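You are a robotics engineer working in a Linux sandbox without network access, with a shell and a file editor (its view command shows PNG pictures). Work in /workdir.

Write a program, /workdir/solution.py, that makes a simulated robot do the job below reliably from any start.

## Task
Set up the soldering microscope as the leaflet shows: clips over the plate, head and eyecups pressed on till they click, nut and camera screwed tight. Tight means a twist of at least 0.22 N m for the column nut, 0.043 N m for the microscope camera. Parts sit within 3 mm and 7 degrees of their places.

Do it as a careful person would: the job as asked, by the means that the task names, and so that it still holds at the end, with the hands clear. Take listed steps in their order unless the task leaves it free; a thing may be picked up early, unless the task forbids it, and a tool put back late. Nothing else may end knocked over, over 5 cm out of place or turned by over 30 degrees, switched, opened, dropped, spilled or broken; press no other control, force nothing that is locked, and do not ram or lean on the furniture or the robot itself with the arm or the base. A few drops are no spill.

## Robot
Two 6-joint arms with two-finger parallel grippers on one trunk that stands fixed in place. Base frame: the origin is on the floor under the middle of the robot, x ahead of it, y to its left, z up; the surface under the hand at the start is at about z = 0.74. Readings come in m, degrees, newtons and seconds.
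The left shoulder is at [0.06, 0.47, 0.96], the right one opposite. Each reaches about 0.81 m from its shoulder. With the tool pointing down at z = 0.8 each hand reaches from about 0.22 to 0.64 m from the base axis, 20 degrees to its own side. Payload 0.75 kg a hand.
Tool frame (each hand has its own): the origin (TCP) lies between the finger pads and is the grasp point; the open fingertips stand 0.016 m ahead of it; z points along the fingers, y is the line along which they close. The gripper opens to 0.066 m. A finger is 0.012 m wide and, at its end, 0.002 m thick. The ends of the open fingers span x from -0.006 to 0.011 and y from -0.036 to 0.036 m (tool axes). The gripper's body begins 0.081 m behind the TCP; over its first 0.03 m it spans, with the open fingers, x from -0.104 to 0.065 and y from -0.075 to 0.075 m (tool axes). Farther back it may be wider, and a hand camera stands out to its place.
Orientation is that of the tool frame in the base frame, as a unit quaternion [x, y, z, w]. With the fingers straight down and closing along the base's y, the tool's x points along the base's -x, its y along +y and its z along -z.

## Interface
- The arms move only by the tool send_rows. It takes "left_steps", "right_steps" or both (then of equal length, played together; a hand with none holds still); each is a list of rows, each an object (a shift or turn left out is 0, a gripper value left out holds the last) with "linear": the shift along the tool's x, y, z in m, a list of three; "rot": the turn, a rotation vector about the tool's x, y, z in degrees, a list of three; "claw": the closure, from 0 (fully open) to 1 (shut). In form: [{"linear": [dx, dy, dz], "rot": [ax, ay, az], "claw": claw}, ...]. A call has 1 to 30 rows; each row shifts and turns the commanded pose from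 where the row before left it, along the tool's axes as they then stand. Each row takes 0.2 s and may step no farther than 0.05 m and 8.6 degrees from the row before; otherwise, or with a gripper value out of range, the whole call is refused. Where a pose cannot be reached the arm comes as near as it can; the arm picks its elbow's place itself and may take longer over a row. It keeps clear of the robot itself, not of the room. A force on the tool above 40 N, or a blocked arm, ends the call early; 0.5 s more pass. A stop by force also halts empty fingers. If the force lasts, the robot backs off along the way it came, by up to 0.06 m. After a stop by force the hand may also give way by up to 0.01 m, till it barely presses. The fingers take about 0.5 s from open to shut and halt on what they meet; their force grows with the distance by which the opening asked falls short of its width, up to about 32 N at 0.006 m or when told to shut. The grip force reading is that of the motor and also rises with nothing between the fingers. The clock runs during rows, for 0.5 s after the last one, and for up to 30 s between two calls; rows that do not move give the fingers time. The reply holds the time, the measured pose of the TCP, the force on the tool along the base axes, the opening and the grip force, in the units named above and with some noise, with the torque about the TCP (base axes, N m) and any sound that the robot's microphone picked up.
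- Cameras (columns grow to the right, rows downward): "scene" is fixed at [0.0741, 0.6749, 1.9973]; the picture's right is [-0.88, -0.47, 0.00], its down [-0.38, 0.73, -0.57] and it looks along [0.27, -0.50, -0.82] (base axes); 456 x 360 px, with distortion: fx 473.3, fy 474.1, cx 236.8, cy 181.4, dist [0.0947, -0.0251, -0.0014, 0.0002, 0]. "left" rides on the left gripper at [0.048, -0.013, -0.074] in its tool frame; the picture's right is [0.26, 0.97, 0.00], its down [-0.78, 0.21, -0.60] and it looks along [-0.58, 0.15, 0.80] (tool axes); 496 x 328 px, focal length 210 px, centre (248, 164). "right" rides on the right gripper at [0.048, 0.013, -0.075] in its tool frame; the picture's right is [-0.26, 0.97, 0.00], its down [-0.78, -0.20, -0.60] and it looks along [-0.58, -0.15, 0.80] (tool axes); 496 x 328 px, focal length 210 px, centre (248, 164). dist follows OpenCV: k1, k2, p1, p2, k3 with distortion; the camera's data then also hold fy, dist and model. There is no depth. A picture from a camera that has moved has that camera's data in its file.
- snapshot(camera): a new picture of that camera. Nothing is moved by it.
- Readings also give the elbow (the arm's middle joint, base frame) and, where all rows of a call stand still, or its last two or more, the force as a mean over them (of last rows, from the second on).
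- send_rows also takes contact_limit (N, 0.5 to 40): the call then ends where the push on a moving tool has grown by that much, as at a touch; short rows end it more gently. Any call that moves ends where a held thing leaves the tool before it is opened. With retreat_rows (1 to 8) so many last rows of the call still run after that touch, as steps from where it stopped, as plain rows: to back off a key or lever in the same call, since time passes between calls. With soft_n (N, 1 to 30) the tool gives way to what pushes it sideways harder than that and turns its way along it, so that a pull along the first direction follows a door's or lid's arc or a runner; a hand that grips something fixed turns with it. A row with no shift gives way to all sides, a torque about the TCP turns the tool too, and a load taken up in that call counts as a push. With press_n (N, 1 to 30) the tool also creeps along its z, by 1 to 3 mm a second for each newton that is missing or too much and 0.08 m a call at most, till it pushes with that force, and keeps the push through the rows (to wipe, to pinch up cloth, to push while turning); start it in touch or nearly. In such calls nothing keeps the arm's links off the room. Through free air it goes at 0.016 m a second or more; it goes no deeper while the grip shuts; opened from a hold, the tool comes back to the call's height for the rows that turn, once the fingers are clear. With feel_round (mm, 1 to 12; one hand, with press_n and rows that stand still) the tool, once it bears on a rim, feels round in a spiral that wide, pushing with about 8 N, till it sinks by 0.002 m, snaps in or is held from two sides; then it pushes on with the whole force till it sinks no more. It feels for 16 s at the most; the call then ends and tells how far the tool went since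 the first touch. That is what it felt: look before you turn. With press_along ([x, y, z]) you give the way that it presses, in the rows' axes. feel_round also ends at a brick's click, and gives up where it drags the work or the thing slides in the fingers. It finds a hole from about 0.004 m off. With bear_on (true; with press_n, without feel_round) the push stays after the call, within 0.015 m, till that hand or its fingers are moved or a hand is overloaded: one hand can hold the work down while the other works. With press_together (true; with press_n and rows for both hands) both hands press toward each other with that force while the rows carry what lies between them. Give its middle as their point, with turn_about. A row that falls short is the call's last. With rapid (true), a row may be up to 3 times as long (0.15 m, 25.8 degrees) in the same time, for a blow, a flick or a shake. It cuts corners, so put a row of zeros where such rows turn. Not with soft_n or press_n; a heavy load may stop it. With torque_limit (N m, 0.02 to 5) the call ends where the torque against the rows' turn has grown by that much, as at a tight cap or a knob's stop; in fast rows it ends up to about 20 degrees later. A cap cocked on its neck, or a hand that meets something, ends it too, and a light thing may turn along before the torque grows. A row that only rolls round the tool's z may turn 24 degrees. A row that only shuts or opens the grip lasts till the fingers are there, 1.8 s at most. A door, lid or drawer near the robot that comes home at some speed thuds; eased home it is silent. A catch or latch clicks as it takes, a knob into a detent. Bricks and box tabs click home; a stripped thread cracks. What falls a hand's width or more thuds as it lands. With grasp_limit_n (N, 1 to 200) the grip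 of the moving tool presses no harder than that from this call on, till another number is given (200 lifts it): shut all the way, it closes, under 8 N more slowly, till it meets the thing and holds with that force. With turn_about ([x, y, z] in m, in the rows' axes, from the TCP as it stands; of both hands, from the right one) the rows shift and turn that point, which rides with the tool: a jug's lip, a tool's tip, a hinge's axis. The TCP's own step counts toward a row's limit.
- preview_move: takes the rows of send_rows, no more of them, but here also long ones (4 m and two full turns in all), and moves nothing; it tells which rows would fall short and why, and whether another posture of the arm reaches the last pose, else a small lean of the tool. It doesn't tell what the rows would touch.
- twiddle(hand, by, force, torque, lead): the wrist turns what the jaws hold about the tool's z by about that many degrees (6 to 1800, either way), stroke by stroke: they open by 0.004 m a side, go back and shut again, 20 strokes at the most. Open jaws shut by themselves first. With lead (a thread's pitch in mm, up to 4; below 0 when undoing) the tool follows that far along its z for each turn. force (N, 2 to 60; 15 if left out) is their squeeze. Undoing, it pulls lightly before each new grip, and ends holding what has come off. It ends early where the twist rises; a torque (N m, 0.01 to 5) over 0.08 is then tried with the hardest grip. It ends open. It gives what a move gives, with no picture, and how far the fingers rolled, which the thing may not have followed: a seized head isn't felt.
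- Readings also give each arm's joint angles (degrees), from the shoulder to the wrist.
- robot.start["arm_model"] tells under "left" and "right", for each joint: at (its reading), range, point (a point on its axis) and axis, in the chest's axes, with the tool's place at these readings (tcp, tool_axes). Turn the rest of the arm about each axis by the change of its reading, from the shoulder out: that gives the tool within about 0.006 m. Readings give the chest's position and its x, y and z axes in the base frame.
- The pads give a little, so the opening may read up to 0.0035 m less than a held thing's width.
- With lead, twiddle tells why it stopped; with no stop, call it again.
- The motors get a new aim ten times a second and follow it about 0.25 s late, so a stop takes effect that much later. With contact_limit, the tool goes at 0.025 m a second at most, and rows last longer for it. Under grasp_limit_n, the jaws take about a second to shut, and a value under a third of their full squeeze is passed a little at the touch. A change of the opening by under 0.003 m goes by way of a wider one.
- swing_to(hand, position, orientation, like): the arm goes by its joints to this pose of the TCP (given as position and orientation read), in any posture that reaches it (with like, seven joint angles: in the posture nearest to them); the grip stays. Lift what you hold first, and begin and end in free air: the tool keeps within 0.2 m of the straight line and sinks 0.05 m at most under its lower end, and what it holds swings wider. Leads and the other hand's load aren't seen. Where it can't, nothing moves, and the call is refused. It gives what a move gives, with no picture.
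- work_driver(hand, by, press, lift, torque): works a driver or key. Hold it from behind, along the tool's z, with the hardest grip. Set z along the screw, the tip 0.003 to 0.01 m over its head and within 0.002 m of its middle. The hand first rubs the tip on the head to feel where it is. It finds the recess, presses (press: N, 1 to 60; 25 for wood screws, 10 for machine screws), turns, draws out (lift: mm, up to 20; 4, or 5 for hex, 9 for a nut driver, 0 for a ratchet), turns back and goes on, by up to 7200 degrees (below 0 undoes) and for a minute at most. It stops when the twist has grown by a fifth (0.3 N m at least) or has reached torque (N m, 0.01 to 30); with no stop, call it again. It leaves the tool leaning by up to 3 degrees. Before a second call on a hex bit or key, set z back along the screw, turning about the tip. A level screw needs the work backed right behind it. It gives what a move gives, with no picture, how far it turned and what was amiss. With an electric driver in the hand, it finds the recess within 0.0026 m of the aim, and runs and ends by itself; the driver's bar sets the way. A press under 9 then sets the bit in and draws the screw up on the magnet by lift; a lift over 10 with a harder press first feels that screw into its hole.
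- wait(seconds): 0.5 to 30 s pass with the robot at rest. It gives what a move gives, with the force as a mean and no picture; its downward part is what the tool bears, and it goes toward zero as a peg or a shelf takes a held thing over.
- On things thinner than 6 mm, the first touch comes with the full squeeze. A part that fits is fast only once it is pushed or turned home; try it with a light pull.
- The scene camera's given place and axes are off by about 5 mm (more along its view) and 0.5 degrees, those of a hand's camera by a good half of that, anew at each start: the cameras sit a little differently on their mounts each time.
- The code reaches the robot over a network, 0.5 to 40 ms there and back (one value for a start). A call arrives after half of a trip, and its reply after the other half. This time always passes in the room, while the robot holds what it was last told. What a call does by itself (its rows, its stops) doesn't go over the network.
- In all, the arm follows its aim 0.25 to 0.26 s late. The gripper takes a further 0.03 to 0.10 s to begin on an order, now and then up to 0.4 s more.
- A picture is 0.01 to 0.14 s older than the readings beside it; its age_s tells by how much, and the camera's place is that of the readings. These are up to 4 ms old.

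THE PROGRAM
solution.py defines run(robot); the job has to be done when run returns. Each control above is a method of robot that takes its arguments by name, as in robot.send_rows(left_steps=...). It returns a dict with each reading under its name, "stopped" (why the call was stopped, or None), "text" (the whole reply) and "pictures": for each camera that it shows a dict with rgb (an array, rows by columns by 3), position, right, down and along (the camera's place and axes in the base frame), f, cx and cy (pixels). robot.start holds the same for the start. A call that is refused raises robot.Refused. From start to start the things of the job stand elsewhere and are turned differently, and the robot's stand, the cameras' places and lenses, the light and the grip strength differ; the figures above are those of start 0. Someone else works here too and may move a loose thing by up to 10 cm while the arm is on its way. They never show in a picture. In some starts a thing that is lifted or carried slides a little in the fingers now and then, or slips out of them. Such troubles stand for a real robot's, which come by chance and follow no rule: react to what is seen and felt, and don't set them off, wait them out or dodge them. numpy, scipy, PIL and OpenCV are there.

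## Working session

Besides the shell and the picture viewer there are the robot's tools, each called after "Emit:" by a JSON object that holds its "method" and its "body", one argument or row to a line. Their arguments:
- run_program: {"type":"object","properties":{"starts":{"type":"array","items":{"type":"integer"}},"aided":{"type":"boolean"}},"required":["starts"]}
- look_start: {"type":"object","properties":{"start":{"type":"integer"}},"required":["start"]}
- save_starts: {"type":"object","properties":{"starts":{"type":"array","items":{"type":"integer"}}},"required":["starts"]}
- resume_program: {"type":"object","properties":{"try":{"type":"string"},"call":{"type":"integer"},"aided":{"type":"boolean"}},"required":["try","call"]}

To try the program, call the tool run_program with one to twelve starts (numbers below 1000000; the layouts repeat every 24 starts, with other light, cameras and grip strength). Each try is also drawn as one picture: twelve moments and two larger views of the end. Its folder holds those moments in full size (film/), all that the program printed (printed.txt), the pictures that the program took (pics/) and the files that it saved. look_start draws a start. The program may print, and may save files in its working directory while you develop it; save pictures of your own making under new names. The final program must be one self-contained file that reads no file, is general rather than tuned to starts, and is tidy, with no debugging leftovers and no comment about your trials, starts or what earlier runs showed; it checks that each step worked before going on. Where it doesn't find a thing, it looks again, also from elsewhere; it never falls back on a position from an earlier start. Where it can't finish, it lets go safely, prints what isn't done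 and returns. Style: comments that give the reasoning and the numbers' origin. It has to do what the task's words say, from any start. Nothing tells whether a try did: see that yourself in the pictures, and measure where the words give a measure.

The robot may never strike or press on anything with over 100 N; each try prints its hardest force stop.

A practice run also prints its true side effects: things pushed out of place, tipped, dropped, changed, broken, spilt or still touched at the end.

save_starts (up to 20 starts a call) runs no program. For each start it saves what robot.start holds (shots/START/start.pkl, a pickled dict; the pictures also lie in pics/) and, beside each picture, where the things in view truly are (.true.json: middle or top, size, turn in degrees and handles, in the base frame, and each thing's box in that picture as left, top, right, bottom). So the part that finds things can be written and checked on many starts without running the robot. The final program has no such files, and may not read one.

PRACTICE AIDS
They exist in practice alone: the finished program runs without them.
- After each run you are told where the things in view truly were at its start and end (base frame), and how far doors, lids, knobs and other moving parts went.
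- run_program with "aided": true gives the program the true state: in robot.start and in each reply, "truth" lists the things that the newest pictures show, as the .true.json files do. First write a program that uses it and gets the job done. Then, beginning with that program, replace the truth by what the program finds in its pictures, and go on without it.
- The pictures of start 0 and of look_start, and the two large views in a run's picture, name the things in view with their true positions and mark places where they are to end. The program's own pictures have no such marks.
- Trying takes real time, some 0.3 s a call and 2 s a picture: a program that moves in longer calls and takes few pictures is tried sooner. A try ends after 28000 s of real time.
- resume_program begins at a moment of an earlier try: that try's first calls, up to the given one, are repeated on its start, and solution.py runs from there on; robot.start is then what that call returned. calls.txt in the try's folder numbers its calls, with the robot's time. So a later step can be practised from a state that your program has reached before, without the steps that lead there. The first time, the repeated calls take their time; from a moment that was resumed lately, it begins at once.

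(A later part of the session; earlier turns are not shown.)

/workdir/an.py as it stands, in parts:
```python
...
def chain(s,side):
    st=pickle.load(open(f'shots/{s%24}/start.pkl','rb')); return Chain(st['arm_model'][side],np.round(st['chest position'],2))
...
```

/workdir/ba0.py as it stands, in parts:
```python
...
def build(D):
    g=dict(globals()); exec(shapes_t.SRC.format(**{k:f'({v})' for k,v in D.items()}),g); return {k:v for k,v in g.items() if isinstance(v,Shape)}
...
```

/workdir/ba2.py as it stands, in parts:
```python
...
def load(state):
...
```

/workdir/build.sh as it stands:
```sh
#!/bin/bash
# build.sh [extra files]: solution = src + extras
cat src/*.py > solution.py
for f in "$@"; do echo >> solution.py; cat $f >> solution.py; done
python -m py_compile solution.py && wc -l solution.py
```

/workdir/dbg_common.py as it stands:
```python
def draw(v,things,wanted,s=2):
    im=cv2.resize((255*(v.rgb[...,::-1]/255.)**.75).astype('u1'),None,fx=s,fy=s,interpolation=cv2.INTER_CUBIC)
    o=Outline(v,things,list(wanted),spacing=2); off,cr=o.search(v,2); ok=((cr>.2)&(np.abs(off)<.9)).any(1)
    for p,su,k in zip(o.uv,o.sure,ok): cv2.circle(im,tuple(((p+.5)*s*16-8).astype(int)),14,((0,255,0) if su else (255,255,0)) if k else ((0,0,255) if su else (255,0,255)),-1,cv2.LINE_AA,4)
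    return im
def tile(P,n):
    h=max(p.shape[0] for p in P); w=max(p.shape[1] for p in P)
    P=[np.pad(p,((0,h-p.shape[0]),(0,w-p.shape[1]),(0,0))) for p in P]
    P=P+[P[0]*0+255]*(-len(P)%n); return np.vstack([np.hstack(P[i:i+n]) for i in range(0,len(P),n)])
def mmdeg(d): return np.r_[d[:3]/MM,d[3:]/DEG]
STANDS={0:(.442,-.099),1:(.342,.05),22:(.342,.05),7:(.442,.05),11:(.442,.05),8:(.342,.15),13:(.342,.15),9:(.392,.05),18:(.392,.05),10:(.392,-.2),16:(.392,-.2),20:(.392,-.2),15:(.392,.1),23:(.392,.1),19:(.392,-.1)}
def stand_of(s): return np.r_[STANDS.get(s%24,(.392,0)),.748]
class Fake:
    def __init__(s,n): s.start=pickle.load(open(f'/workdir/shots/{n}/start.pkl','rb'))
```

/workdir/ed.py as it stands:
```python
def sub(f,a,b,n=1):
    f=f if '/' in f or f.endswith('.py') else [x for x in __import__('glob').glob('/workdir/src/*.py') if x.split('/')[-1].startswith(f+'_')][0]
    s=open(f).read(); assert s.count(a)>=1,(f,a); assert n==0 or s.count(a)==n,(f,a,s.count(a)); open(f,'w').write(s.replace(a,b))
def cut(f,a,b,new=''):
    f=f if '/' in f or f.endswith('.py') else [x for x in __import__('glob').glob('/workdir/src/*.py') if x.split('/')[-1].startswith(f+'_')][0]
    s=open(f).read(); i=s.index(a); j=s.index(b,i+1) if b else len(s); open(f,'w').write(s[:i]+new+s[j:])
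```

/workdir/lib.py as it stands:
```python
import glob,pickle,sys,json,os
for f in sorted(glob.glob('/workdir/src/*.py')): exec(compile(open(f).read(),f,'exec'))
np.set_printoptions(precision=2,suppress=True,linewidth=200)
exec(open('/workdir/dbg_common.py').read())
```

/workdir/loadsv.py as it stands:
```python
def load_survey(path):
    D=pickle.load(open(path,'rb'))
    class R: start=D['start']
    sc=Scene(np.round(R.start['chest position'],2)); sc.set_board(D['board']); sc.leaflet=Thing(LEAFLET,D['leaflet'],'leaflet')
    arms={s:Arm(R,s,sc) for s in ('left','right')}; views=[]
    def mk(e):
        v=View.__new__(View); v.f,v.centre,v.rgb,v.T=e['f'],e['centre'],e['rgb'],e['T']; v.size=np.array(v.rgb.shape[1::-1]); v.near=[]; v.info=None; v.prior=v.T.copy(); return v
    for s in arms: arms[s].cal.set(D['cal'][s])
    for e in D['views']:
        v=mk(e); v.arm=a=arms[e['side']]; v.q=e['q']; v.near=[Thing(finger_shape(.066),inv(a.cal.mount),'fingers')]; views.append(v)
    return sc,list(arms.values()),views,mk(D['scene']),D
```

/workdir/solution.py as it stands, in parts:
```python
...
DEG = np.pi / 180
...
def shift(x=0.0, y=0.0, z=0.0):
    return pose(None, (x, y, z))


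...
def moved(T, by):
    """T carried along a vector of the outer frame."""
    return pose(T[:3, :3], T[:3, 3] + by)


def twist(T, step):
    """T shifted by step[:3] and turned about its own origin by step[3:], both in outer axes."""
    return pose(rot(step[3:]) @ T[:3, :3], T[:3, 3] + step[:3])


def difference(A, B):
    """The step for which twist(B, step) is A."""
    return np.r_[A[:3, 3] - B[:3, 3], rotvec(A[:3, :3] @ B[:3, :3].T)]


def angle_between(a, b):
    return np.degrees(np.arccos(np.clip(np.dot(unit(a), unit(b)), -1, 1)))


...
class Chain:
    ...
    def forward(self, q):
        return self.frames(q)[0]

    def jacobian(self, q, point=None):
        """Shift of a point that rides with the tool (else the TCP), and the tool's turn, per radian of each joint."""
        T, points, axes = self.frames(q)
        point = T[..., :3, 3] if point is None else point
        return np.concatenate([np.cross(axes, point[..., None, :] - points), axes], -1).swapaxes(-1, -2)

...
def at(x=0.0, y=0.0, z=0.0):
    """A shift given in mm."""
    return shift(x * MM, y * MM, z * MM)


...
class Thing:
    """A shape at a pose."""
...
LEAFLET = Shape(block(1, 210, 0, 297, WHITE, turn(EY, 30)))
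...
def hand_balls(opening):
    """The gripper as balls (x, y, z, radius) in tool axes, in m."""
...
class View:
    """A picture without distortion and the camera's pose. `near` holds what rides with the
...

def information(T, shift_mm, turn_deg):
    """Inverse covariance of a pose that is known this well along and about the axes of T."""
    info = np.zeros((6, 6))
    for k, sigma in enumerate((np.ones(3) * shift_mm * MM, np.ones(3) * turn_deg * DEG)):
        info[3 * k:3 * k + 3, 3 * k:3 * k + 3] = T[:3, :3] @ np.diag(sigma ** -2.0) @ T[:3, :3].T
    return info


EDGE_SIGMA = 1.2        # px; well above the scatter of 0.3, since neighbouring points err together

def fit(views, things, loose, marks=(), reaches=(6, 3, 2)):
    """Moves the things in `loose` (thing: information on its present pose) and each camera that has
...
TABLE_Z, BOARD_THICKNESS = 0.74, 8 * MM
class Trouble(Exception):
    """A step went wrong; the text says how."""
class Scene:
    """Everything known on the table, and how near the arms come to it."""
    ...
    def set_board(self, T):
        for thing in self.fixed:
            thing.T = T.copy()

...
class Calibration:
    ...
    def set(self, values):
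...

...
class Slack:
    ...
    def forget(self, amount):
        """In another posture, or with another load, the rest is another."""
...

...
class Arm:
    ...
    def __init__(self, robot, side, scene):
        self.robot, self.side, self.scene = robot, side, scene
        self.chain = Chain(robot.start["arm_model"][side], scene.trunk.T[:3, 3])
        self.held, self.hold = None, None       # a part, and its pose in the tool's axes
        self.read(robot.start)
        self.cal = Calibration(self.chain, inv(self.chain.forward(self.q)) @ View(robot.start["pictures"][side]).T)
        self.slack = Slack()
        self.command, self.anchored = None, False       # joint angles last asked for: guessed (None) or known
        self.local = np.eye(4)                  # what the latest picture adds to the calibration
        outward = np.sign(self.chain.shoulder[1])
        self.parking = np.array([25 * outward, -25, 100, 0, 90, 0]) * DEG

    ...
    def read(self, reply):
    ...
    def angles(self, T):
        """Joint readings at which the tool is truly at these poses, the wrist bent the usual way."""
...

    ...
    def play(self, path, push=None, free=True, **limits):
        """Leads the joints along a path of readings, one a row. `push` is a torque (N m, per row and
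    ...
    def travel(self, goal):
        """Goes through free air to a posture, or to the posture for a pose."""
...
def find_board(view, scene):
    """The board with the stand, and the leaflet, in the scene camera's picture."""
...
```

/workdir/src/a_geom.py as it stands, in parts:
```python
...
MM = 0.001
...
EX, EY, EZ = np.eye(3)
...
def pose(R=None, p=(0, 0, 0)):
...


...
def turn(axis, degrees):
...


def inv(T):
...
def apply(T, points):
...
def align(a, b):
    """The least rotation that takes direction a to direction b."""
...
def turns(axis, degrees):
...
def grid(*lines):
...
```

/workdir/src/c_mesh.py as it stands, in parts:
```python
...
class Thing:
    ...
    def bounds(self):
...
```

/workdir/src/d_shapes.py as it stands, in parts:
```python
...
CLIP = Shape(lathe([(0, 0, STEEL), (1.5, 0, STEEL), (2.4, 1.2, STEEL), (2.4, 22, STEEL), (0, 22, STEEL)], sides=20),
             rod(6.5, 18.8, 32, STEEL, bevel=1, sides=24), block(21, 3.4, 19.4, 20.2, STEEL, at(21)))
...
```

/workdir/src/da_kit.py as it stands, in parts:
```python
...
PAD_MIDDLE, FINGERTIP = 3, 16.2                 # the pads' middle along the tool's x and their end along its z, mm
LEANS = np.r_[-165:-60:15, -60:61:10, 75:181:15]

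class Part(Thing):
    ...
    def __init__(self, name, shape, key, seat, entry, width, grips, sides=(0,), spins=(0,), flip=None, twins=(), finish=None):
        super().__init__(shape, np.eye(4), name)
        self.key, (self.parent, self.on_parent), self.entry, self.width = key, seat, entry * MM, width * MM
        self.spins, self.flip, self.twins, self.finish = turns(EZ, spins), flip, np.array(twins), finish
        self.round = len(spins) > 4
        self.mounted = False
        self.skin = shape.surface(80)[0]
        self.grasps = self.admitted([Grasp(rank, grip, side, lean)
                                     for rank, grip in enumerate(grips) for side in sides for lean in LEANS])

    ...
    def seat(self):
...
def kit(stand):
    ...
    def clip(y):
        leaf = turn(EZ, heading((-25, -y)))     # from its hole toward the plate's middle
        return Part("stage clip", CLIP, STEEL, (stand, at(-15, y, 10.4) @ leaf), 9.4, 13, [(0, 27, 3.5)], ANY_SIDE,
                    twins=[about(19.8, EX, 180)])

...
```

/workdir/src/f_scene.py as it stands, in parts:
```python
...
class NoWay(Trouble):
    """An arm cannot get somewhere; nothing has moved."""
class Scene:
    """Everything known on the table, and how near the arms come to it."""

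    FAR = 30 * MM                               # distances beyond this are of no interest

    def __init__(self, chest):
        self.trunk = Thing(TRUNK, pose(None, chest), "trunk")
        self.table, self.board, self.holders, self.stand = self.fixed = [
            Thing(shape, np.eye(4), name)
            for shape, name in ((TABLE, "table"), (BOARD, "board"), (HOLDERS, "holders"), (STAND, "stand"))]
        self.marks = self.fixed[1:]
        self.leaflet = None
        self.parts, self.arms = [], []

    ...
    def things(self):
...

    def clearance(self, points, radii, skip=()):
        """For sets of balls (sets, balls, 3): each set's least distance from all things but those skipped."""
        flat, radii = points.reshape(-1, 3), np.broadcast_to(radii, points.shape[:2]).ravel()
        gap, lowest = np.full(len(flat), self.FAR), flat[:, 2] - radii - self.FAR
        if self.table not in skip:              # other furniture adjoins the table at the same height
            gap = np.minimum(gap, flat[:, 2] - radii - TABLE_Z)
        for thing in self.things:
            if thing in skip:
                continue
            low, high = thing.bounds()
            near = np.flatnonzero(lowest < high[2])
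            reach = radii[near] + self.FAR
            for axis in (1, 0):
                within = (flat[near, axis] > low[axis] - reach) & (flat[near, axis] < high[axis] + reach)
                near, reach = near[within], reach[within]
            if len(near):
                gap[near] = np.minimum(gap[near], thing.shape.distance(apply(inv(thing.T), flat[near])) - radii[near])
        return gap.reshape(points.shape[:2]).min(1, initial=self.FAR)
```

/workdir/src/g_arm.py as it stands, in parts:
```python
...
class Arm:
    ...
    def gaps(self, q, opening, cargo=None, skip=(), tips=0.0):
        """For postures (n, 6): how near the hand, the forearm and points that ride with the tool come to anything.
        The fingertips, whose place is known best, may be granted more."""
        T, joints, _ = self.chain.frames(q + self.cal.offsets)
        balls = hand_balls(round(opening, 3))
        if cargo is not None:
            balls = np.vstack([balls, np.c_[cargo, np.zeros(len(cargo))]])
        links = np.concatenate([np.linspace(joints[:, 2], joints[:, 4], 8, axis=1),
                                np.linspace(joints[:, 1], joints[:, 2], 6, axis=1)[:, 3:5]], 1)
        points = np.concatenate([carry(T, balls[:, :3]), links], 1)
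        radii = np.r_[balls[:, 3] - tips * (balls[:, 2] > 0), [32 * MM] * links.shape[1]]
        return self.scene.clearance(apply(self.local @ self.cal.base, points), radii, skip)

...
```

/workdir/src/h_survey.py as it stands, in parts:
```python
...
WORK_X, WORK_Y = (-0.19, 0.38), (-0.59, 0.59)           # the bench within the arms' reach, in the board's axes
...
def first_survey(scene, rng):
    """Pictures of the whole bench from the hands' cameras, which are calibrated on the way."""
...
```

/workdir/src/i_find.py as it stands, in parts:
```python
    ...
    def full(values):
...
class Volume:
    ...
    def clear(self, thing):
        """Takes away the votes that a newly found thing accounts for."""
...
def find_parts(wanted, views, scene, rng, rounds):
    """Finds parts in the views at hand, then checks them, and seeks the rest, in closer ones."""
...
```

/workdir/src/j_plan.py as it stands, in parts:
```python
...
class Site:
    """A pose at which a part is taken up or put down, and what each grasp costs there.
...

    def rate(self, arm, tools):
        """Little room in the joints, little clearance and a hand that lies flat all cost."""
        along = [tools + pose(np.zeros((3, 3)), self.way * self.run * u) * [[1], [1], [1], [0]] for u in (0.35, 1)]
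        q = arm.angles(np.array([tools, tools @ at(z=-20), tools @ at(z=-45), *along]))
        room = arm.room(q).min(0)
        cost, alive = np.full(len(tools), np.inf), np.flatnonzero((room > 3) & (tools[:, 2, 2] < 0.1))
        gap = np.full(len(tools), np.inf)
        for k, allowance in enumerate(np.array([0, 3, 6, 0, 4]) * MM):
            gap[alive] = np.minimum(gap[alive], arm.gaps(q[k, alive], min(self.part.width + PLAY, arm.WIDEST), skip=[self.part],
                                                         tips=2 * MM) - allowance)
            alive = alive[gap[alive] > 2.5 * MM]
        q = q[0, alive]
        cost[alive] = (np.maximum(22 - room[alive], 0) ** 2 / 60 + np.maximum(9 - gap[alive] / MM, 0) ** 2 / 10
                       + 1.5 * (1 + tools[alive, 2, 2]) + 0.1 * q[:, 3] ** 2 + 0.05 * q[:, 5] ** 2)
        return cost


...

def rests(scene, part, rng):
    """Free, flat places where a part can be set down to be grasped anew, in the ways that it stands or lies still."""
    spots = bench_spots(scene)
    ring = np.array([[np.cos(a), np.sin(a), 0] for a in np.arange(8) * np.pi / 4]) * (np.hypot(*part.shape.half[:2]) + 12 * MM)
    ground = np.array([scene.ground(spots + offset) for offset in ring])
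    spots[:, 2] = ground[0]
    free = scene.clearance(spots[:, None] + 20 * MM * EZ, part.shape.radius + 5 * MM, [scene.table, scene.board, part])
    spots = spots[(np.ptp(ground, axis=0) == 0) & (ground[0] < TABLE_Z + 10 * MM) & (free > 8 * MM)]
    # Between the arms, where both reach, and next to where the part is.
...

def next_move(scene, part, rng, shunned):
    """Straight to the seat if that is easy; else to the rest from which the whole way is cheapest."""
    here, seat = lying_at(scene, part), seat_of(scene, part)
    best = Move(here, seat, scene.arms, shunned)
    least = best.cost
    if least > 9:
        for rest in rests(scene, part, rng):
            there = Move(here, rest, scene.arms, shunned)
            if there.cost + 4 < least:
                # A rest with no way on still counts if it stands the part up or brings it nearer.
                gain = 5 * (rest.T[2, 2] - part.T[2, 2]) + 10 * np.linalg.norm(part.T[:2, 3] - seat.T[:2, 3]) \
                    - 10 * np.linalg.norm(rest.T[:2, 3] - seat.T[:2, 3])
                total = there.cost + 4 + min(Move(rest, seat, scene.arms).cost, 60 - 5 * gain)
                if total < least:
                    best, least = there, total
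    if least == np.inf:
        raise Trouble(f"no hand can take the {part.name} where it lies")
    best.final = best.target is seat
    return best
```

```bash
cd /workdir && python - <<'E'
from ed import *
cut('f','    def clearance',None,'''    def clearance(self, points, radii, skip=(), leeway=0.0):
        """For sets of balls (sets, balls, 3): each set's least distance from all things but those skipped.
        `leeway` is added to a ball's distance from the table and the board."""
        flat = points.reshape(-1, 3)
        radii, leeway = (np.broadcast_to(values, points.shape[:2]).ravel() for values in (radii, leeway))
        gap, lowest = np.full(len(flat), self.FAR), flat[:, 2] - radii - self.FAR
        if self.table not in skip:              # other furniture adjoins the table at the same height
            gap = np.minimum(gap, flat[:, 2] - radii - TABLE_Z + leeway)
        for thing in self.things[1:]:
            if thing in skip:
                continue
            low, high = thing.bounds()
            near = np.flatnonzero(lowest < high[2])
            reach = radii[near] + self.FAR
            for axis in (1, 0):
                within = (flat[near, axis] > low[axis] - reach) & (flat[near, axis] < high[axis] + reach)
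                near, reach = near[within], reach[within]
            if len(near):
                distance = thing.shape.distance(apply(inv(thing.T), flat[near])) - radii[near]
                gap[near] = np.minimum(gap[near], distance + leeway[near] * (thing is self.board))
        return gap.reshape(points.shape[:2]).min(1, initial=self.FAR)
''')
sub('g','''        The fingertips, whose place is known best, may be granted more."""''','''        The fingertips, whose place is known best, may be granted more, most of all at the ground, which they may touch."""''')
sub('g','''        radii = np.r_[balls[:, 3] - tips * (balls[:, 2] > 0), [32 * MM] * links.shape[1]]
        return self.scene.clearance(apply(self.local @ self.cal.base, points), radii, skip)''','''        granted = np.r_[tips * (balls[:, 2] > 0), np.zeros(links.shape[1])]
        radii = np.r_[balls[:, 3], [32 * MM] * links.shape[1]] - granted
        return self.scene.clearance(apply(self.local @ self.cal.base, points), radii, skip, 2 * granted)''')
sub('da','LEANS = np.r_[-165:-60:15, -60:61:10, 75:181:15]','LEANS = np.r_[-165:-60:15, -60:61:10, 75:181:15, -45, 45]')
sub('da','9.4, 13, [(0, 27, 3.5)]','9.4, 13, [(0, 27, 2.5)]')
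cut('j','def rests','def next_move','''def free_spots(scene, part, reach):
    """Flat places on the board and the table with nothing within `reach`."""
    spots = apply(scene.board.T, grid(np.arange(*WORK_X, .012), np.arange(*WORK_Y, .012), [0]))
    rim = turns(EZ, range(0, 360, 45))[:, :3, 0] * (min(reach, 30 * MM) + 4 * MM)
    ground = np.array([scene.ground(spots + offset) for offset in rim])
    spots[:, 2] = ground[0]
    on_bench = apply(inv(scene.board.T), spots)[:, 0] > WORK_X[0] + reach + 15 * MM
    spots = spots[on_bench & (np.ptp(ground, axis=0) == 0) & (np.abs(apply(inv(scene.board.T), spots)[:, 1]) < 0.5)]
    column = spots[:, None] + np.outer([6, 30, 60], EZ) * MM
    gaps = scene.clearance(column, 0, [scene.table, scene.board, part], horizon=reach + 30 * MM) - reach
    return spots[gaps > 8 * MM], gaps[gaps > 8 * MM]


def rests(scene, part, rng):
    """Places where a part can be set down to be grasped anew, in the ways that it stands or lies still."""
    lies = [] if part.shape is CLIP else [np.eye(4)]
    if abs(part.T[2, 2]) < 0.6:
        lies.append(pose(align(part.T[:3, 2], part.T[:3, 2] * [1, 1, 0]) @ part.T[:3, :3]))
    elif part.T[2, 2] < 0 and part.flip is None:
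        lies.append(turn(EY, 90))
    sites = []
    for lie in lies:
        spots, gaps = free_spots(scene, part, np.linalg.norm(apply(lie, part.skin - part.shape.middle)[:, :2], axis=1).max())
        # Where both arms reach, and in each arm's easy reach; roomy places first.
        far = np.array([np.linalg.norm(spots - arm.chain.shoulder, axis=1) for arm in scene.arms])
        merits, chosen = [far.max(0)] * 4 + [np.abs(one - 0.53) + 0.1 * far.max(0) for one in far] * 2, []
        for merit in merits:
            merit = merit - 3 * gaps + sum(np.linalg.norm(spots - spots[k], axis=1) < 0.05 for k in chosen)
            chosen += [merit.argmin()] if len(spots) else []
        count = 1 if part.round and lie[2, 2] > 0.9 else 2 if len(part.spins) == 4 and lie[2, 2] > 0.9 else 5
        for k in chosen:
            for T in turns(EZ, rng.uniform(0, 360) + np.arange(count) * (45 if count == 2 else 72)) @ lie:
                T[:3, 3] = spots[k] - T[:3, :3] @ part.shape.middle
                T[2, 3] += spots[k, 2] - apply(T, part.shape.vertices)[:, 2].min()
                sites.append(Site(scene, part, T))
    if part.shape is CLIP:                      # it swivels in its hole, so it may go in askew
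        for T in part.seat @ turns(EZ, [-90, -60, -30, 30, 60, 90]):
            sites.append(Site(scene, part, T, EZ, part.entry + 22 * MM))
    return sites


''')
sub('f','skip=(), leeway=0.0):','skip=(), leeway=0.0, horizon=30 * MM):')
sub('f','''        `leeway` is added to a ball's distance from the table and the board."""''','''        `leeway` is added to a ball's distance from the table and the board; none counts as more than `horizon`."""''')
sub('f','''    FAR = 30 * MM                               # distances beyond this are of no interest

''','')
sub('f','self.FAR','horizon',0)
E
python t17.py 0 4 9 15 17 20 21
```

```text
start 0
   e plate 0s l 6.8 lean -30;   ge clip 0s l 6.7 lean 45;   ge clip 5s r 10.8 lean 60 > r 0.8 lean 0;    spacer 2s l 0.0 lean 0 > r 2.1 lean 30;   cus arm 5s l 1.1 lean 20 > l 1.1 lean 20 > l 1.2 lean 20 > r 3.4 lean -30;    collar 0s r 2.3 lean 20;   umn nut 0s l 4.7 lean 50;   g light 0s l 5.0 lean -30;   om body 0s r 2.0 lean 30;   pe head 0s r 0.0 lean 0;   yepiece 0s r 0.2 lean 0;   yepiece 0s r 2.6 lean -40;   eyecup 0s r 2.8 lean 30;   eyecup 0s r 1.6 lean 20;   adapter 0s r 0.4 lean 0;    camera 0s r 0.5 lean 10;
start 4
   e plate 1s l 3.0 lean 0;   ge clip 3s l 3.9 lean 90 > l 4.4 lean 45;   ge clip 6s l 6.7 lean -50 > r 0.1 lean 0;    spacer 0s l 4.8 lean 40;   cus arm 0s l 2.3 lean 30;    collar 3s r 0.1 lean 0 > r 2.8 lean -20;   umn nut 1s l 1.5 lean 20;   g light 1s l 1.3 lean 0;   om body 1s r 0.5 lean 10;   pe head 0s r 0.6 lean 10;   yepiece 1s r 0.3 lean 0;   yepiece 0s r 0.2 lean 0;   eyecup 1s r 0.3 lean 0;   eyecup 0s r 5.4 lean 50;   adapter 0s r 8.2 lean 50;    camera 0s r 2.8 lean 45;
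start 9
   e plate 1s l 1.9 lean 0;   ge clip 4s l 3.1 lean -90 > l 5.3 lean -40;   ge clip 1s r 10.9 lean -50;    spacer 0s l 2.2 lean 30;   cus arm 0s l 1.1 lean 20;    collar 0s l 1.7 lean -10;   umn nut 1s l 0.9 lean -10;   g light 1s l 1.3 lean 0;   om body 0s r 6.0 lean 45;   pe head 0s r 2.4 lean 30;   yepiece 0s r 1.0 lean 10;   yepiece 1s r 0.2 lean 0;   eyecup 0s r 1.2 lean 20;   eyecup 0s r 6.5 lean 40;   adapter 0s r 2.4 lean 30;    camera 0s r 2.1 lean -30;
start 15
   e plate 1s l 1.9 lean 0;   ge clip 2s l 6.7 lean -90 > l 6.4 lean 50;   ge clip 0s NONE;    spacer 0s l 2.3 lean 30;   cus arm 0s l 0.0 lean 0;    collar 0s l 0.8 lean 0;   umn nut 1s l 0.1 lean 0;   g light 1s l 1.3 lean 0;   om body 0s NONE;   pe head 0s r 2.9 lean 30;   yepiece 1s l 1.1 lean 20;   yepiece 0s r 2.8 lean 50;   eyecup 1s l 1.6 lean 30;   eyecup 0s l 3.1 lean 10;   adapter 0s r 3.7 lean -45;    camera 0s r 3.1 lean 45;
start 17
   e plate 1s l 2.3 lean 0;   ge clip 0s NONE;   ge clip 9s l 3.4 lean -90 > l 5.9 lean -50 > r 0.1 lean 0;    spacer 0s l 2.9 lean 45;   cus arm 0s l 2.1 lean 30;    collar 0s r 4.0 lean -20;   umn nut 0s l 1.5 lean -20;   g light 1s l 1.3 lean 0;   om body 3s r 5.8 lean 120 > r 4.3 lean 45;   pe head 0s r 0.7 lean 10;   yepiece 0s r 0.2 lean 0;   yepiece 0s r 0.2 lean 0;   eyecup 0s r 0.5 lean 0;   eyecup 0s l 9.2 lean 60;   adapter 0s r 1.2 lean 20;    camera 0s r 1.4 lean -20;
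start 20
   e plate 2s r 1.9 lean 0;   ge clip 1s l 9.0 lean 50 > r 0.2 lean 0;   ge clip 14s l 3.3 lean -75 > r 3.4 lean -90 > r 6.7 lean -50 > r 0.1 lean 0;    spacer 0s r 2.3 lean 30;   cus arm 0s r 2.4 lean -20;    collar 0s r 1.3 lean 0;   umn nut 4s l 0.2 lean 0 > r 0.0 lean 0;   g light 0s l 8.2 lean -50;   om body 0s r 0.8 lean 10;   pe head 0s r 1.8 lean 20;   yepiece 1s r 0.2 lean 0;   yepiece 0s r 2.9 lean 45;   eyecup 1s r 0.2 lean 0;   eyecup 0s r 2.7 lean 10;   adapter 0s r 0.0 lean 0;    camera 0s r 0.0 lean 0;
start 21
   e plate 1s l 2.3 lean 0;   ge clip 0s l 5.1 lean 45;   ge clip 0s l 8.3 lean 45;    spacer 0s l 2.3 lean 30;   cus arm 0s l 2.2 lean 30;    collar 0s l 2.8 lean -20;   umn nut 1s l 1.5 lean 20;   g light 1s l 1.4 lean 0;   om body 0s r 3.4 lean 40;   pe head 0s r 0.9 lean 10;   yepiece 1s r 0.2 lean 0;   yepiece 4s r 5.0 lean 135 > r 3.0 lean 50;   eyecup 0s l 4.9 lean 40;   eyecup 0s r 0.5 lean 0;   adapter 0s r 1.2 lean 20;    camera 0s r 5.0 lean 40;
```

```bash
cd /workdir && python - <<'E'
from ed import *
cut('e','def information','EDGE_SIGMA','''def information(T, shift_mm, turn_deg, lever=np.zeros(3)):
    """Inverse covariance of a pose that is known this well along and about the axes of T;
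    the shift is that of the point at `lever` from its origin."""
    info, link = np.zeros((6, 6)), np.eye(6)
    for k, sigma in enumerate((np.ones(3) * shift_mm * MM, np.ones(3) * turn_deg * DEG)):
        info[3 * k:3 * k + 3, 3 * k:3 * k + 3] = T[:3, :3] @ np.diag(sigma ** -2.0) @ T[:3, :3].T
    link[:3, 3:] = np.cross(lever, np.eye(3))
    return link.T @ info @ link


''')
E
cat > src/k_skills.py <<'E'


# ---------------------------------------------------------------- taking a part up

class Lost(Trouble):
    """A part is not where it was believed to be."""


def observe(arm, loose, earlier=(), slid=1.0, reaches=(5, 3, 2)):
    """Takes a picture and fits the camera, the loose things and the held part to it; `slid` scales how far
    that part may have moved in the fingers. Returns the view and the share of edges found of each thing."""
    scene, view, part = arm.scene, arm.look(), arm.held
    view.info, loose = view.info / 2, dict(loose)
    if part is not None:
        in_hand = Thing(part.shape, inv(arm.cal.mount) @ arm.hold)
        view.near.append(in_hand)
        # The pads fix it across them, and it turns most easily about the line between them.
        loose[in_hand] = information(inv(arm.cal.mount), (slid, 0.4, slid), (0.5 + 0.7 * slid, 2.5 * slid, 0.5 + 0.7 * slid),
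                                     in_hand.T[:3, :3] @ arm.pinch)
    marks = scene.marks + [thing for thing in scene.parts if thing.mounted and thing.settled]
    found = fit([*earlier, view], [thing for thing in scene.things if thing is not part], loose, marks, reaches)
    arm.local = view.T @ inv(arm.cal.tool(view.q) @ arm.cal.mount)
    if part is not None:
        arm.hold, found[part] = arm.cal.mount @ in_hand.T, found[in_hand]
        part.T = arm.tool() @ arm.hold
    return view, found


def locate(arm, part, earlier=()):
    """Refines a part's pose from near by, or finds that it has gone."""
    before = part.T.copy()
    for shift_mm, turn_deg, reaches in ((2, 5, (7, 4, 2, 2)), (6, 12, (16, 10, 5, 3, 2))):
        part.T = before.copy()
        view, found = observe(arm, {part: information(before, shift_mm, turn_deg, before[:3, :3] @ part.shape.middle)},
                              earlier, reaches=reaches)
        if found[part][0] > 0.5:
            return view
    part.T = before
    raise Lost(f"the {part.name} is not where it was")


def widest_opening(arm, part, tools):
    """How far the fingers can be open at these poses without coming much nearer to the part's neighbours."""
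    q, openings = arm.angles(np.array(tools)), np.minimum(part.width + np.array([60, 24, 16, 12, 9]) * MM, arm.WIDEST)
    if np.isnan(q).any():
        raise NoWay(f"the {arm.side} arm does not reach the {part.name}")
    gaps = np.array([arm.gaps(q, opening, skip=[part], tips=2 * MM).min() for opening in openings])
    return openings[np.argmax(gaps >= min(gaps.max() - 0.5 * MM, 8 * MM))]


def take(arm, part, grasp):
    """Grasps a part and lifts it clear."""
    def tool(back):
        T = part.T @ grasp.T
        tips = apply(T, hand_balls(part.width)[:, :3])
        low = (tips[:, 2] - arm.scene.ground(tips)).min()
        return moved(T, max(1 * MM - low, 0) * EZ) @ at(z=-back)

    opening = widest_opening(arm, part, [tool(45), tool(20)])
    if opening < arm.opening - 3 * MM:
        arm.grip(opening)
    arm.travel(tool(45))
    if opening > arm.opening + 3 * MM:
        arm.grip(opening)
    planned = part.T.copy()
    first = locate(arm, part)
    if np.linalg.norm(apply(part.T, part.skin) - apply(planned, part.skin), axis=1).max() > 9 * MM:
        raise Trouble(f"the {part.name} lies otherwise than it seemed to")
    arm.line(tool(20), 8 * MM)
    locate(arm, part, [first])
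    narrower = min(widest_opening(arm, part, [tool(10), tool(0)]), part.width + 24 * MM)
    if narrower < arm.opening - 3 * MM:
        arm.grip(narrower)
    arm.line(tool(8), 5 * MM)
    arm.line(tool(0), 3 * MM)
    # Closing centres the part between the pads and squares it to them; along them it stays as it was.
    seen = difference(inv(arm.tool()) @ part.T @ pose(None, grasp.pinch), inv(grasp.T) @ pose(None, grasp.pinch))
    hold = twist(inv(grasp.T) @ pose(None, grasp.pinch), seen * [1, 0, 1, 0, 1, 0]) @ pose(None, -grasp.pinch)
    arm.grip(0)
    if not -5 * MM < arm.opening - part.width < 2.5 * MM:
        arm.grip(narrower)
        arm.line(tool(45))
        raise Lost(f"the fingers missed the {part.name}")
    arm.held, arm.hold, arm.pinch = part, hold, grasp.pinch
    part.mounted = False
    arm.slack.forget(1)
    arm.line(moved(arm.tool(), 30 * MM * EZ), 8 * MM)
    check_hold(arm, {}, 1.5)


def check_hold(arm, loose, slid):
    """Makes sure that the part is still in the fingers, and measures how."""
    part, hold = arm.held, arm.hold
    poses_before = {thing: thing.T for thing in loose}
    if arm.opening > part.width - 7 * MM:
        for scale, reaches in ((slid, (6, 3, 2)), (5, (20, 12, 6, 3, 2))):
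            arm.hold = hold
            for thing, T in poses_before.items():
                thing.T = T
            if observe(arm, loose, slid=scale, reaches=reaches)[1][part][0] > 0.45:
                return
        arm.hold = hold
        return
    arm.held = None
    raise Lost(f"the {part.name} slipped out of the fingers")


# ---------------------------------------------------------------- putting it in its place

class Placing:
    """A held part on its way into a seat or onto a rest. Heights are measured from there along the way in."""

    def __init__(self, arm, site, final):
        self.arm, self.part, self.site, self.final = arm, arm.held, site, final
        self.parent = self.part.parent if final else arm.scene.stand
        self.entry = site.run - 22 * MM
        costs = site.rate(arm, site.T @ site.variants @ inv(arm.hold), margin=0)
        if costs.min() == np.inf:
            raise NoWay(f"as it is held, the {self.part.name} cannot be put there")
        self.on_parent = inv(self.parent.T) @ site.T @ site.variants[costs.argmin()]
        self.way_on_parent = self.parent.T[:3, :3].T @ site.way

    @property
    def goal(self):
        return self.parent.T @ self.on_parent

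    @property
    def way(self):
        return self.parent.T[:3, :3] @ self.way_on_parent

    @property
    def height(self):
        return (self.part.T[:3, 3] - self.goal[:3, 3]) @ self.way

    def tool(self, height, aside=(0, 0), spin=0):
        return moved(self.goal @ shift(*aside) @ turn(EZ, spin), height * self.way) @ inv(self.arm.hold)

    def look(self, slid):
        loose = {} if self.parent is self.arm.scene.stand else {self.parent: information(self.parent.T, 0.8, 1.0)}
        check_hold(self.arm, loose, slid)

    def approach(self):
        self.arm.travel(self.tool(self.entry + 22 * MM))
        self.look(1.5)
        self.arm.line(self.tool(self.entry + 9 * MM), 5 * MM)
        self.look(0.5)

    def enter(self):
        """Lowers the part past the seat's mouth; where it lands on the rim, it is lifted and aimed anew."""
        arm = self.arm
        for attempt in range(8):
            aside = 0.8 * MM * (attempt > 1) * np.array([np.cos(2.4 * attempt), np.sin(2.4 * attempt)])
            arm.line(self.tool(self.entry + 3.5 * MM, aside), 2.5 * MM)
            arm.line(self.tool(self.entry - 5.5 * MM, aside), 2 * MM, free=False)
            if self.height < max(self.entry - 2.8 * MM, 1.2 * MM):
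                return
            arm.line(self.tool(self.entry + 9 * MM), 4 * MM, free=False)
            self.look(1)
        raise Trouble(f"the {self.part.name} does not go in")

    def lower(self):
        arm = self.arm
        if self.height > 12 * MM:
            arm.line(self.tool(6 * MM), 8 * MM, free=False)
        arm.line(self.tool(-3 * MM), 3 * MM, free=False)

    def push(self, newtons, rows=3):
        """Presses the part along its way in, from where it is."""
        arm = self.arm
        point = apply(arm.chain.forward(arm.q) @ arm.hold, np.zeros(3))
        torque = arm.chain.jacobian(arm.q, point)[:3].T @ (-newtons * self.way)
        arm.play([arm.q] * rows, push=np.outer(np.arange(1, rows + 1) / rows, torque), free=False)

    def let_go(self):
        """Eases off, opens and backs away."""
        arm, part = self.arm, self.part
        self.push(1, 1)
        here = arm.tool()
        opening = min(widest_opening(arm, part, [here, here @ at(z=-15)]), part.width + 16 * MM)
        arm.held = None
        arm.grip(opening)
        arm.slack.forget(1)
        arm.line(here @ at(z=-12), 4 * MM, free=False)
        arm.line(here @ at(z=-40), 12 * MM)
E
python - <<'E'
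from ed import *
sub('j','    def rate(self, arm, tools):','    def rate(self, arm, tools, margin=2.5 * MM):')
sub('j','alive = alive[gap[alive] > 2.5 * MM]','alive = alive[gap[alive] > margin]')
sub('j','''        along = [tools + pose(np.zeros((3, 3)), self.way * self.run * u) * [[1], [1], [1], [0]] for u in (0.35, 1)]''','''        along = [pose(None, self.way * self.run * u) @ tools for u in (0.35, 1)]''')
sub('da','        self.mounted = False','        self.mounted = self.settled = False')
sub('g','''        self.held, self.hold = None, None       # a part, and its pose in the tool's axes''','''        self.held = self.hold = self.pinch = None       # a part, its pose in the tool's axes and its point between the pads''')
E
cat > src/m_job.py <<'E'


# ---------------------------------------------------------------- the job

class Job:
    def __init__(self, robot):
        self.robot, self.rng = robot, np.random.default_rng(0)
        self.scene = scene = Scene(np.round(robot.start["chest position"], 2))
        scene.arms = [Arm(robot, side, scene) for side in ("left", "right")]
        self.kit = kit(scene.stand)

    def survey(self):
        scene = self.scene
        find_board(View(self.robot.start["pictures"]["scene"]), scene)
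        scene.use(None)
        find_board(View(self.robot.snapshot(camera="scene")["pictures"]["scene"]), scene)
        find_parts(self.kit, first_survey(scene, self.rng), scene, self.rng, 4)

    def mount(self, part):
        scene, shunned = self.scene, []
        for _ in range(8):
            move = next_move(scene, part, self.rng, shunned)
            arm = scene.use(move.arm)
            part.T = part.T @ move.taken
            take(arm, part, move.grasp)
            placing = Placing(arm, move.target, move.final)
            placing.approach()
            if placing.entry > 3 * MM or move.final:
                placing.enter()
            placing.lower()
            placing.let_go()
            locate(arm, part)
            if move.final:
                part.mounted = True
                return
E
cat > dbg.py <<'E'

# ================= practice harness =================
import pickle,sys,os,traceback
np.set_printoptions(precision=1,suppress=True,linewidth=200)
class Tap:
    def __init__(s,robot,n=0): s.r=robot; s.n=n; s.start=robot.start; s.Refused=robot.Refused; s.truth={}
    def __getattr__(s,k):
        f=getattr(s.r,k)
        def g(**a):
            s.n+=1; o=f(**a); s.last=o
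            if o.get('truth'): s.truth=o['truth']
            extra={k:v for k,v in o.items() if not k.startswith(('left_','right_','chest')) and k not in('t','text','pictures','truth','stopped')}
            if extra or o.get('stopped'): log('REPLY',k,o.get('stopped'),extra)
            return o
        return g
DBG=dict(t0=time.time(),ims=[],log=None)
def log(*a):
    r=DBG['robot']; print(f'[{r.n}]',*a,file=DBG['log'],flush=True)
def say(*a):
    log(*a); print(f"[{DBG['robot'].n}]",*a)
def state(job):
    sc=job.scene; K=job.kit
    return dict(n=job.robot.n,start=DBG['start'],board=sc.board.T,leaflet=None if sc.leaflet is None else sc.leaflet.T,
      parts=[dict(T=p.T,mounted=p.mounted,settled=p.settled,inscene=p in sc.parts) for p in K],
      arms=[dict(values=a.cal.values,spread=a.cal.spread,samples=[(v.q,v.T,v.covariance) for v in a.cal.samples],slack=(a.slack.state,a.slack.spread),command=a.command,anchored=a.anchored,
        held=None if a.held is None else K.index(a.held),hold=a.hold,pinch=a.pinch,local=a.local) for a in sc.arms])
def checkpoint(job,name):
    pickle.dump(state(job),open(f'ck_{job.robot.n}.pkl','wb')); log('CHECKPOINT',name,f"real {time.time()-DBG['t0']:.0f}s")
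def restore(robot,S):
    now=robot.start; robot.start=S['start']; job=Job(robot); sc=job.scene; sc.set_board(S['board']); sc.leaflet=None if S['leaflet'] is None else Thing(LEAFLET,S['leaflet'],'leaflet')
    for p,e in zip(job.kit,S['parts']):
        p.T,p.mounted,p.settled=e['T'],e['mounted'],e['settled']
        if e['inscene']: sc.parts.append(p)
    class V: pass
    for a,e in zip(sc.arms,S['arms']):
        a.cal.set(e['values']); a.cal.spread=e['spread']
        for q,T,c in e['samples']: v=V(); v.q,v.T,v.covariance=q,T,c; a.cal.samples.append(v)
        a.slack.state,a.slack.spread=e['slack']; a.command,a.anchored,a.hold,a.pinch,a.local=[e[k] for k in('command','anchored','hold','pinch','local')]
        a.held=None if e['held'] is None else job.kit[e['held']]
        if now is not None: a.read(now)
    return job
def start_no(): return int(os.path.basename(os.getcwd()).split('start')[1].split('_')[0])
def vs_truth(p):
    job=DBG['job']; T=[x for x in (job.robot.truth or []) if x['name']==p.name]
    if not T: return ''
    c=apply(inv(job.scene.board.T),p.middle)+stand_of(start_no())+[0,.001,0]; e=min(T,key=lambda x:np.linalg.norm(x['centre']-c))
    return f"truth-me {(e['centre']-c)/MM} tilt {e['tilt']}/{angle_between(p.T[:3,2],EZ):.0f}"
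def flush_images():
    if DBG['ims']: cv2.imwrite(f"im_{DBG['robot'].n}.jpg",tile(DBG['ims'],3)); DBG['ims']=[]
_observe=observe
def observe(arm,loose,earlier=(),slid=1.0,reaches=(5,3,2)):
    b={t:t.T.copy() for t in loose}; h=None if arm.held is None else arm.hold.copy()
    v,f=_observe(arm,loose,earlier,slid,reaches); q=arm.cal.tool(arm.q)
    s=f'look local {mmdeg(difference(arm.local@q,q))}'
    for t in loose: s+=f' | {t.name} {f[t][0]:.2f}/{f[t][1]} d{mmdeg(difference(t.T,b[t]))} {vs_truth(t)}'
    if h is not None: P=pose(None,arm.pinch); s+=f' | held {f[arm.held][0]:.2f}/{f[arm.held][1]} d{mmdeg(difference(arm.hold@P,h@P))} {vs_truth(arm.held)}'
    log(s); sc=arm.scene
    im=draw(v,[t for t in sc.things if t is not arm.held],list(loose)+v.near[1:]+sc.marks,2)[:520,130:860].copy(); cv2.putText(im,str(DBG['robot'].n),(5,25),0,.8,(0,255,255),2); DBG['ims'].append(im)
    if len(DBG['ims'])>=9: flush_images()
    return v,f
_line=Arm.line
def line(self,T,step=15*MM,free=True):
    a=self.tool(); _line(self,T,step,free); log(f'  line {np.linalg.norm(T[:3,3]-a[:3,3])/MM:.0f} miss',mmdeg(difference(self.tool(),T)),'F',np.array(self.reply[self.side+'_wrist_force']))
Arm.line=line
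_grip=Arm.grip
def grip(self,opening,**k):
    _grip(self,opening,**k); log(f'  grip {opening/MM:.1f} -> {self.opening/MM:.1f}',self.reply[self.side+'_finger_force'])
Arm.grip=grip
_next=next_move
def next_move(scene,part,rng,shunned):
    t=time.time(); m=_next(scene,part,rng,shunned); say('PLAN',part.name,m.arm.side,f'cost {m.cost:.1f} lean {m.grasp.lean} final {m.final} {time.time()-t:.0f}s'); return m
def begin(robot,resume=None):
    DBG['log']=open('log.txt','w'); S=None if resume is None else pickle.load(open(resume,'rb'))
    DBG['robot']=r=Tap(robot,S['n'] if S else 0); DBG['start']=S['start'] if S else robot.start
    DBG['job']=job=restore(r,S) if S else Job(r); return job
def report(job):
    for p in job.kit:
        if p.mounted: say('  ',p.name,'off seat',mmdeg(difference(p.T,p.seat))[:3],f'tilt {angle_between(p.T[:3,2],p.seat[:3,2]):.1f}')
E
cat > x3.py <<'E'
def run(robot):
    job=begin(robot,RESUME)
    try:
        if not RESUME:
            job.survey(); say('survey',[round(getattr(p,'score',0),2) for p in job.kit],len(job.scene.parts)); checkpoint(job,'survey')
        for k in STEPS:
            p=job.kit[k]; job.mount(p); flush_images(); checkpoint(job,p.name)
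    except Exception: say(traceback.format_exc()[-900:])
    flush_images(); report(job)
E
cat > go.sh <<'E'
#!/bin/bash
# go.sh driver.py 'RESUME expr' 'STEPS expr'
./build.sh dbg_common.py dbg.py $1 && printf "\nRESUME=$2\nSTEPS=$3\n" >> solution.py
E
chmod +x go.sh; ./go.sh x3.py None '[0]'
```

```text
2031 solution.py
```

Emit:
{"method": "run_program", "body": {
  "starts": [21],
  "aided": true
}}

```text
start 21: the program ran to its end; ended at 269 s after 115 calls; force stops 0; side effects: none; picture: runs/015_start21/film.png
truly, at the start (base frame, m): stage plate middle [0.271, 0.173, 0.753], turned -123.0 degrees; stage clip middle [0.38, 0.428, 0.745], turned 129.0 degrees; stage clip middle [0.341, 0.346, 0.753], turned -174.0 degrees; long spacer middle [0.441, 0.306, 0.785], turned 88.0 degrees; focus arm middle [0.444, 0.236, 0.773], turned -90.0 degrees; red collar middle [0.362, 0.12, 0.754], turned 84.0 degrees; ring light middle [0.501, 0.404, 0.759], turned 5.0 degrees; zoom body middle [0.579, -0.038, 0.785], turned 63.0 degrees; eyepiece middle [0.394, -0.205, 0.773], turned 71.0 degrees; eyepiece middle [0.317, -0.453, 0.765], turned -30.0 degrees; camera adapter middle [0.312, -0.267, 0.776], turned -132.0 degrees; column nut middle [0.492, 0.336, 0.756], turned -90.0 degrees; microscope head middle [0.394, -0.4, 0.781], turned 94.0 degrees; eyecup middle [0.589, 0.046, 0.748], turned -127.0 degrees; eyecup middle [0.497, -0.384, 0.754], turned -78.0 degrees; microscope camera middle [0.607, -0.118, 0.761], turned -96.0 degrees
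truly, at the end (base frame, m): stage plate middle [0.352, 0.001, 0.773], turned -148.0 degrees; stage clip middle [0.38, 0.428, 0.745], turned 129.0 degrees; stage clip middle [0.341, 0.346, 0.753], turned -174.0 degrees; long spacer middle [0.441, 0.306, 0.785], turned 88.0 degrees; focus arm middle [0.444, 0.236, 0.773], turned -90.0 degrees; red collar middle [0.362, 0.12, 0.754], turned 84.0 degrees; ring light middle [0.501, 0.404, 0.759], turned 5.0 degrees; zoom body middle [0.579, -0.038, 0.785], turned 63.0 degrees; eyepiece middle [0.394, -0.205, 0.773], turned 71.0 degrees; eyepiece middle [0.317, -0.453, 0.765], turned -30.0 degrees; camera adapter middle [0.312, -0.267, 0.776], turned -132.0 degrees; column nut middle [0.492, 0.336, 0.756], turned -90.0 degrees; microscope head middle [0.394, -0.4, 0.781], turned 94.0 degrees; eyecup middle [0.589, 0.046, 0.748], turned -127.0 degrees; eyecup middle [0.497, -0.384, 0.754], turned -78.0 degrees; microscope camera middle [0.607, -0.118, 0.761], turned -96.0 degrees
[94] survey [np.float64(1.07), np.float64(1.07), np.float64(0.28), np.float64(1.18), np.float64(0.92), np.float64(0.94), np.float64(0.95), np.float64(1.03), np.float64(0.91), np.float64(0.85), np.float64(0.9), np.float64(0.79), np.float64(0.76), np.float64(0.72), np.float64(0.77), np.float64(0.67)] 15
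[94] PLAN stage plate left cost 2.3 lean 0 final True 1s
[115]    stage plate off seat [-0.1  0.3  0.5] tilt 2.7
```

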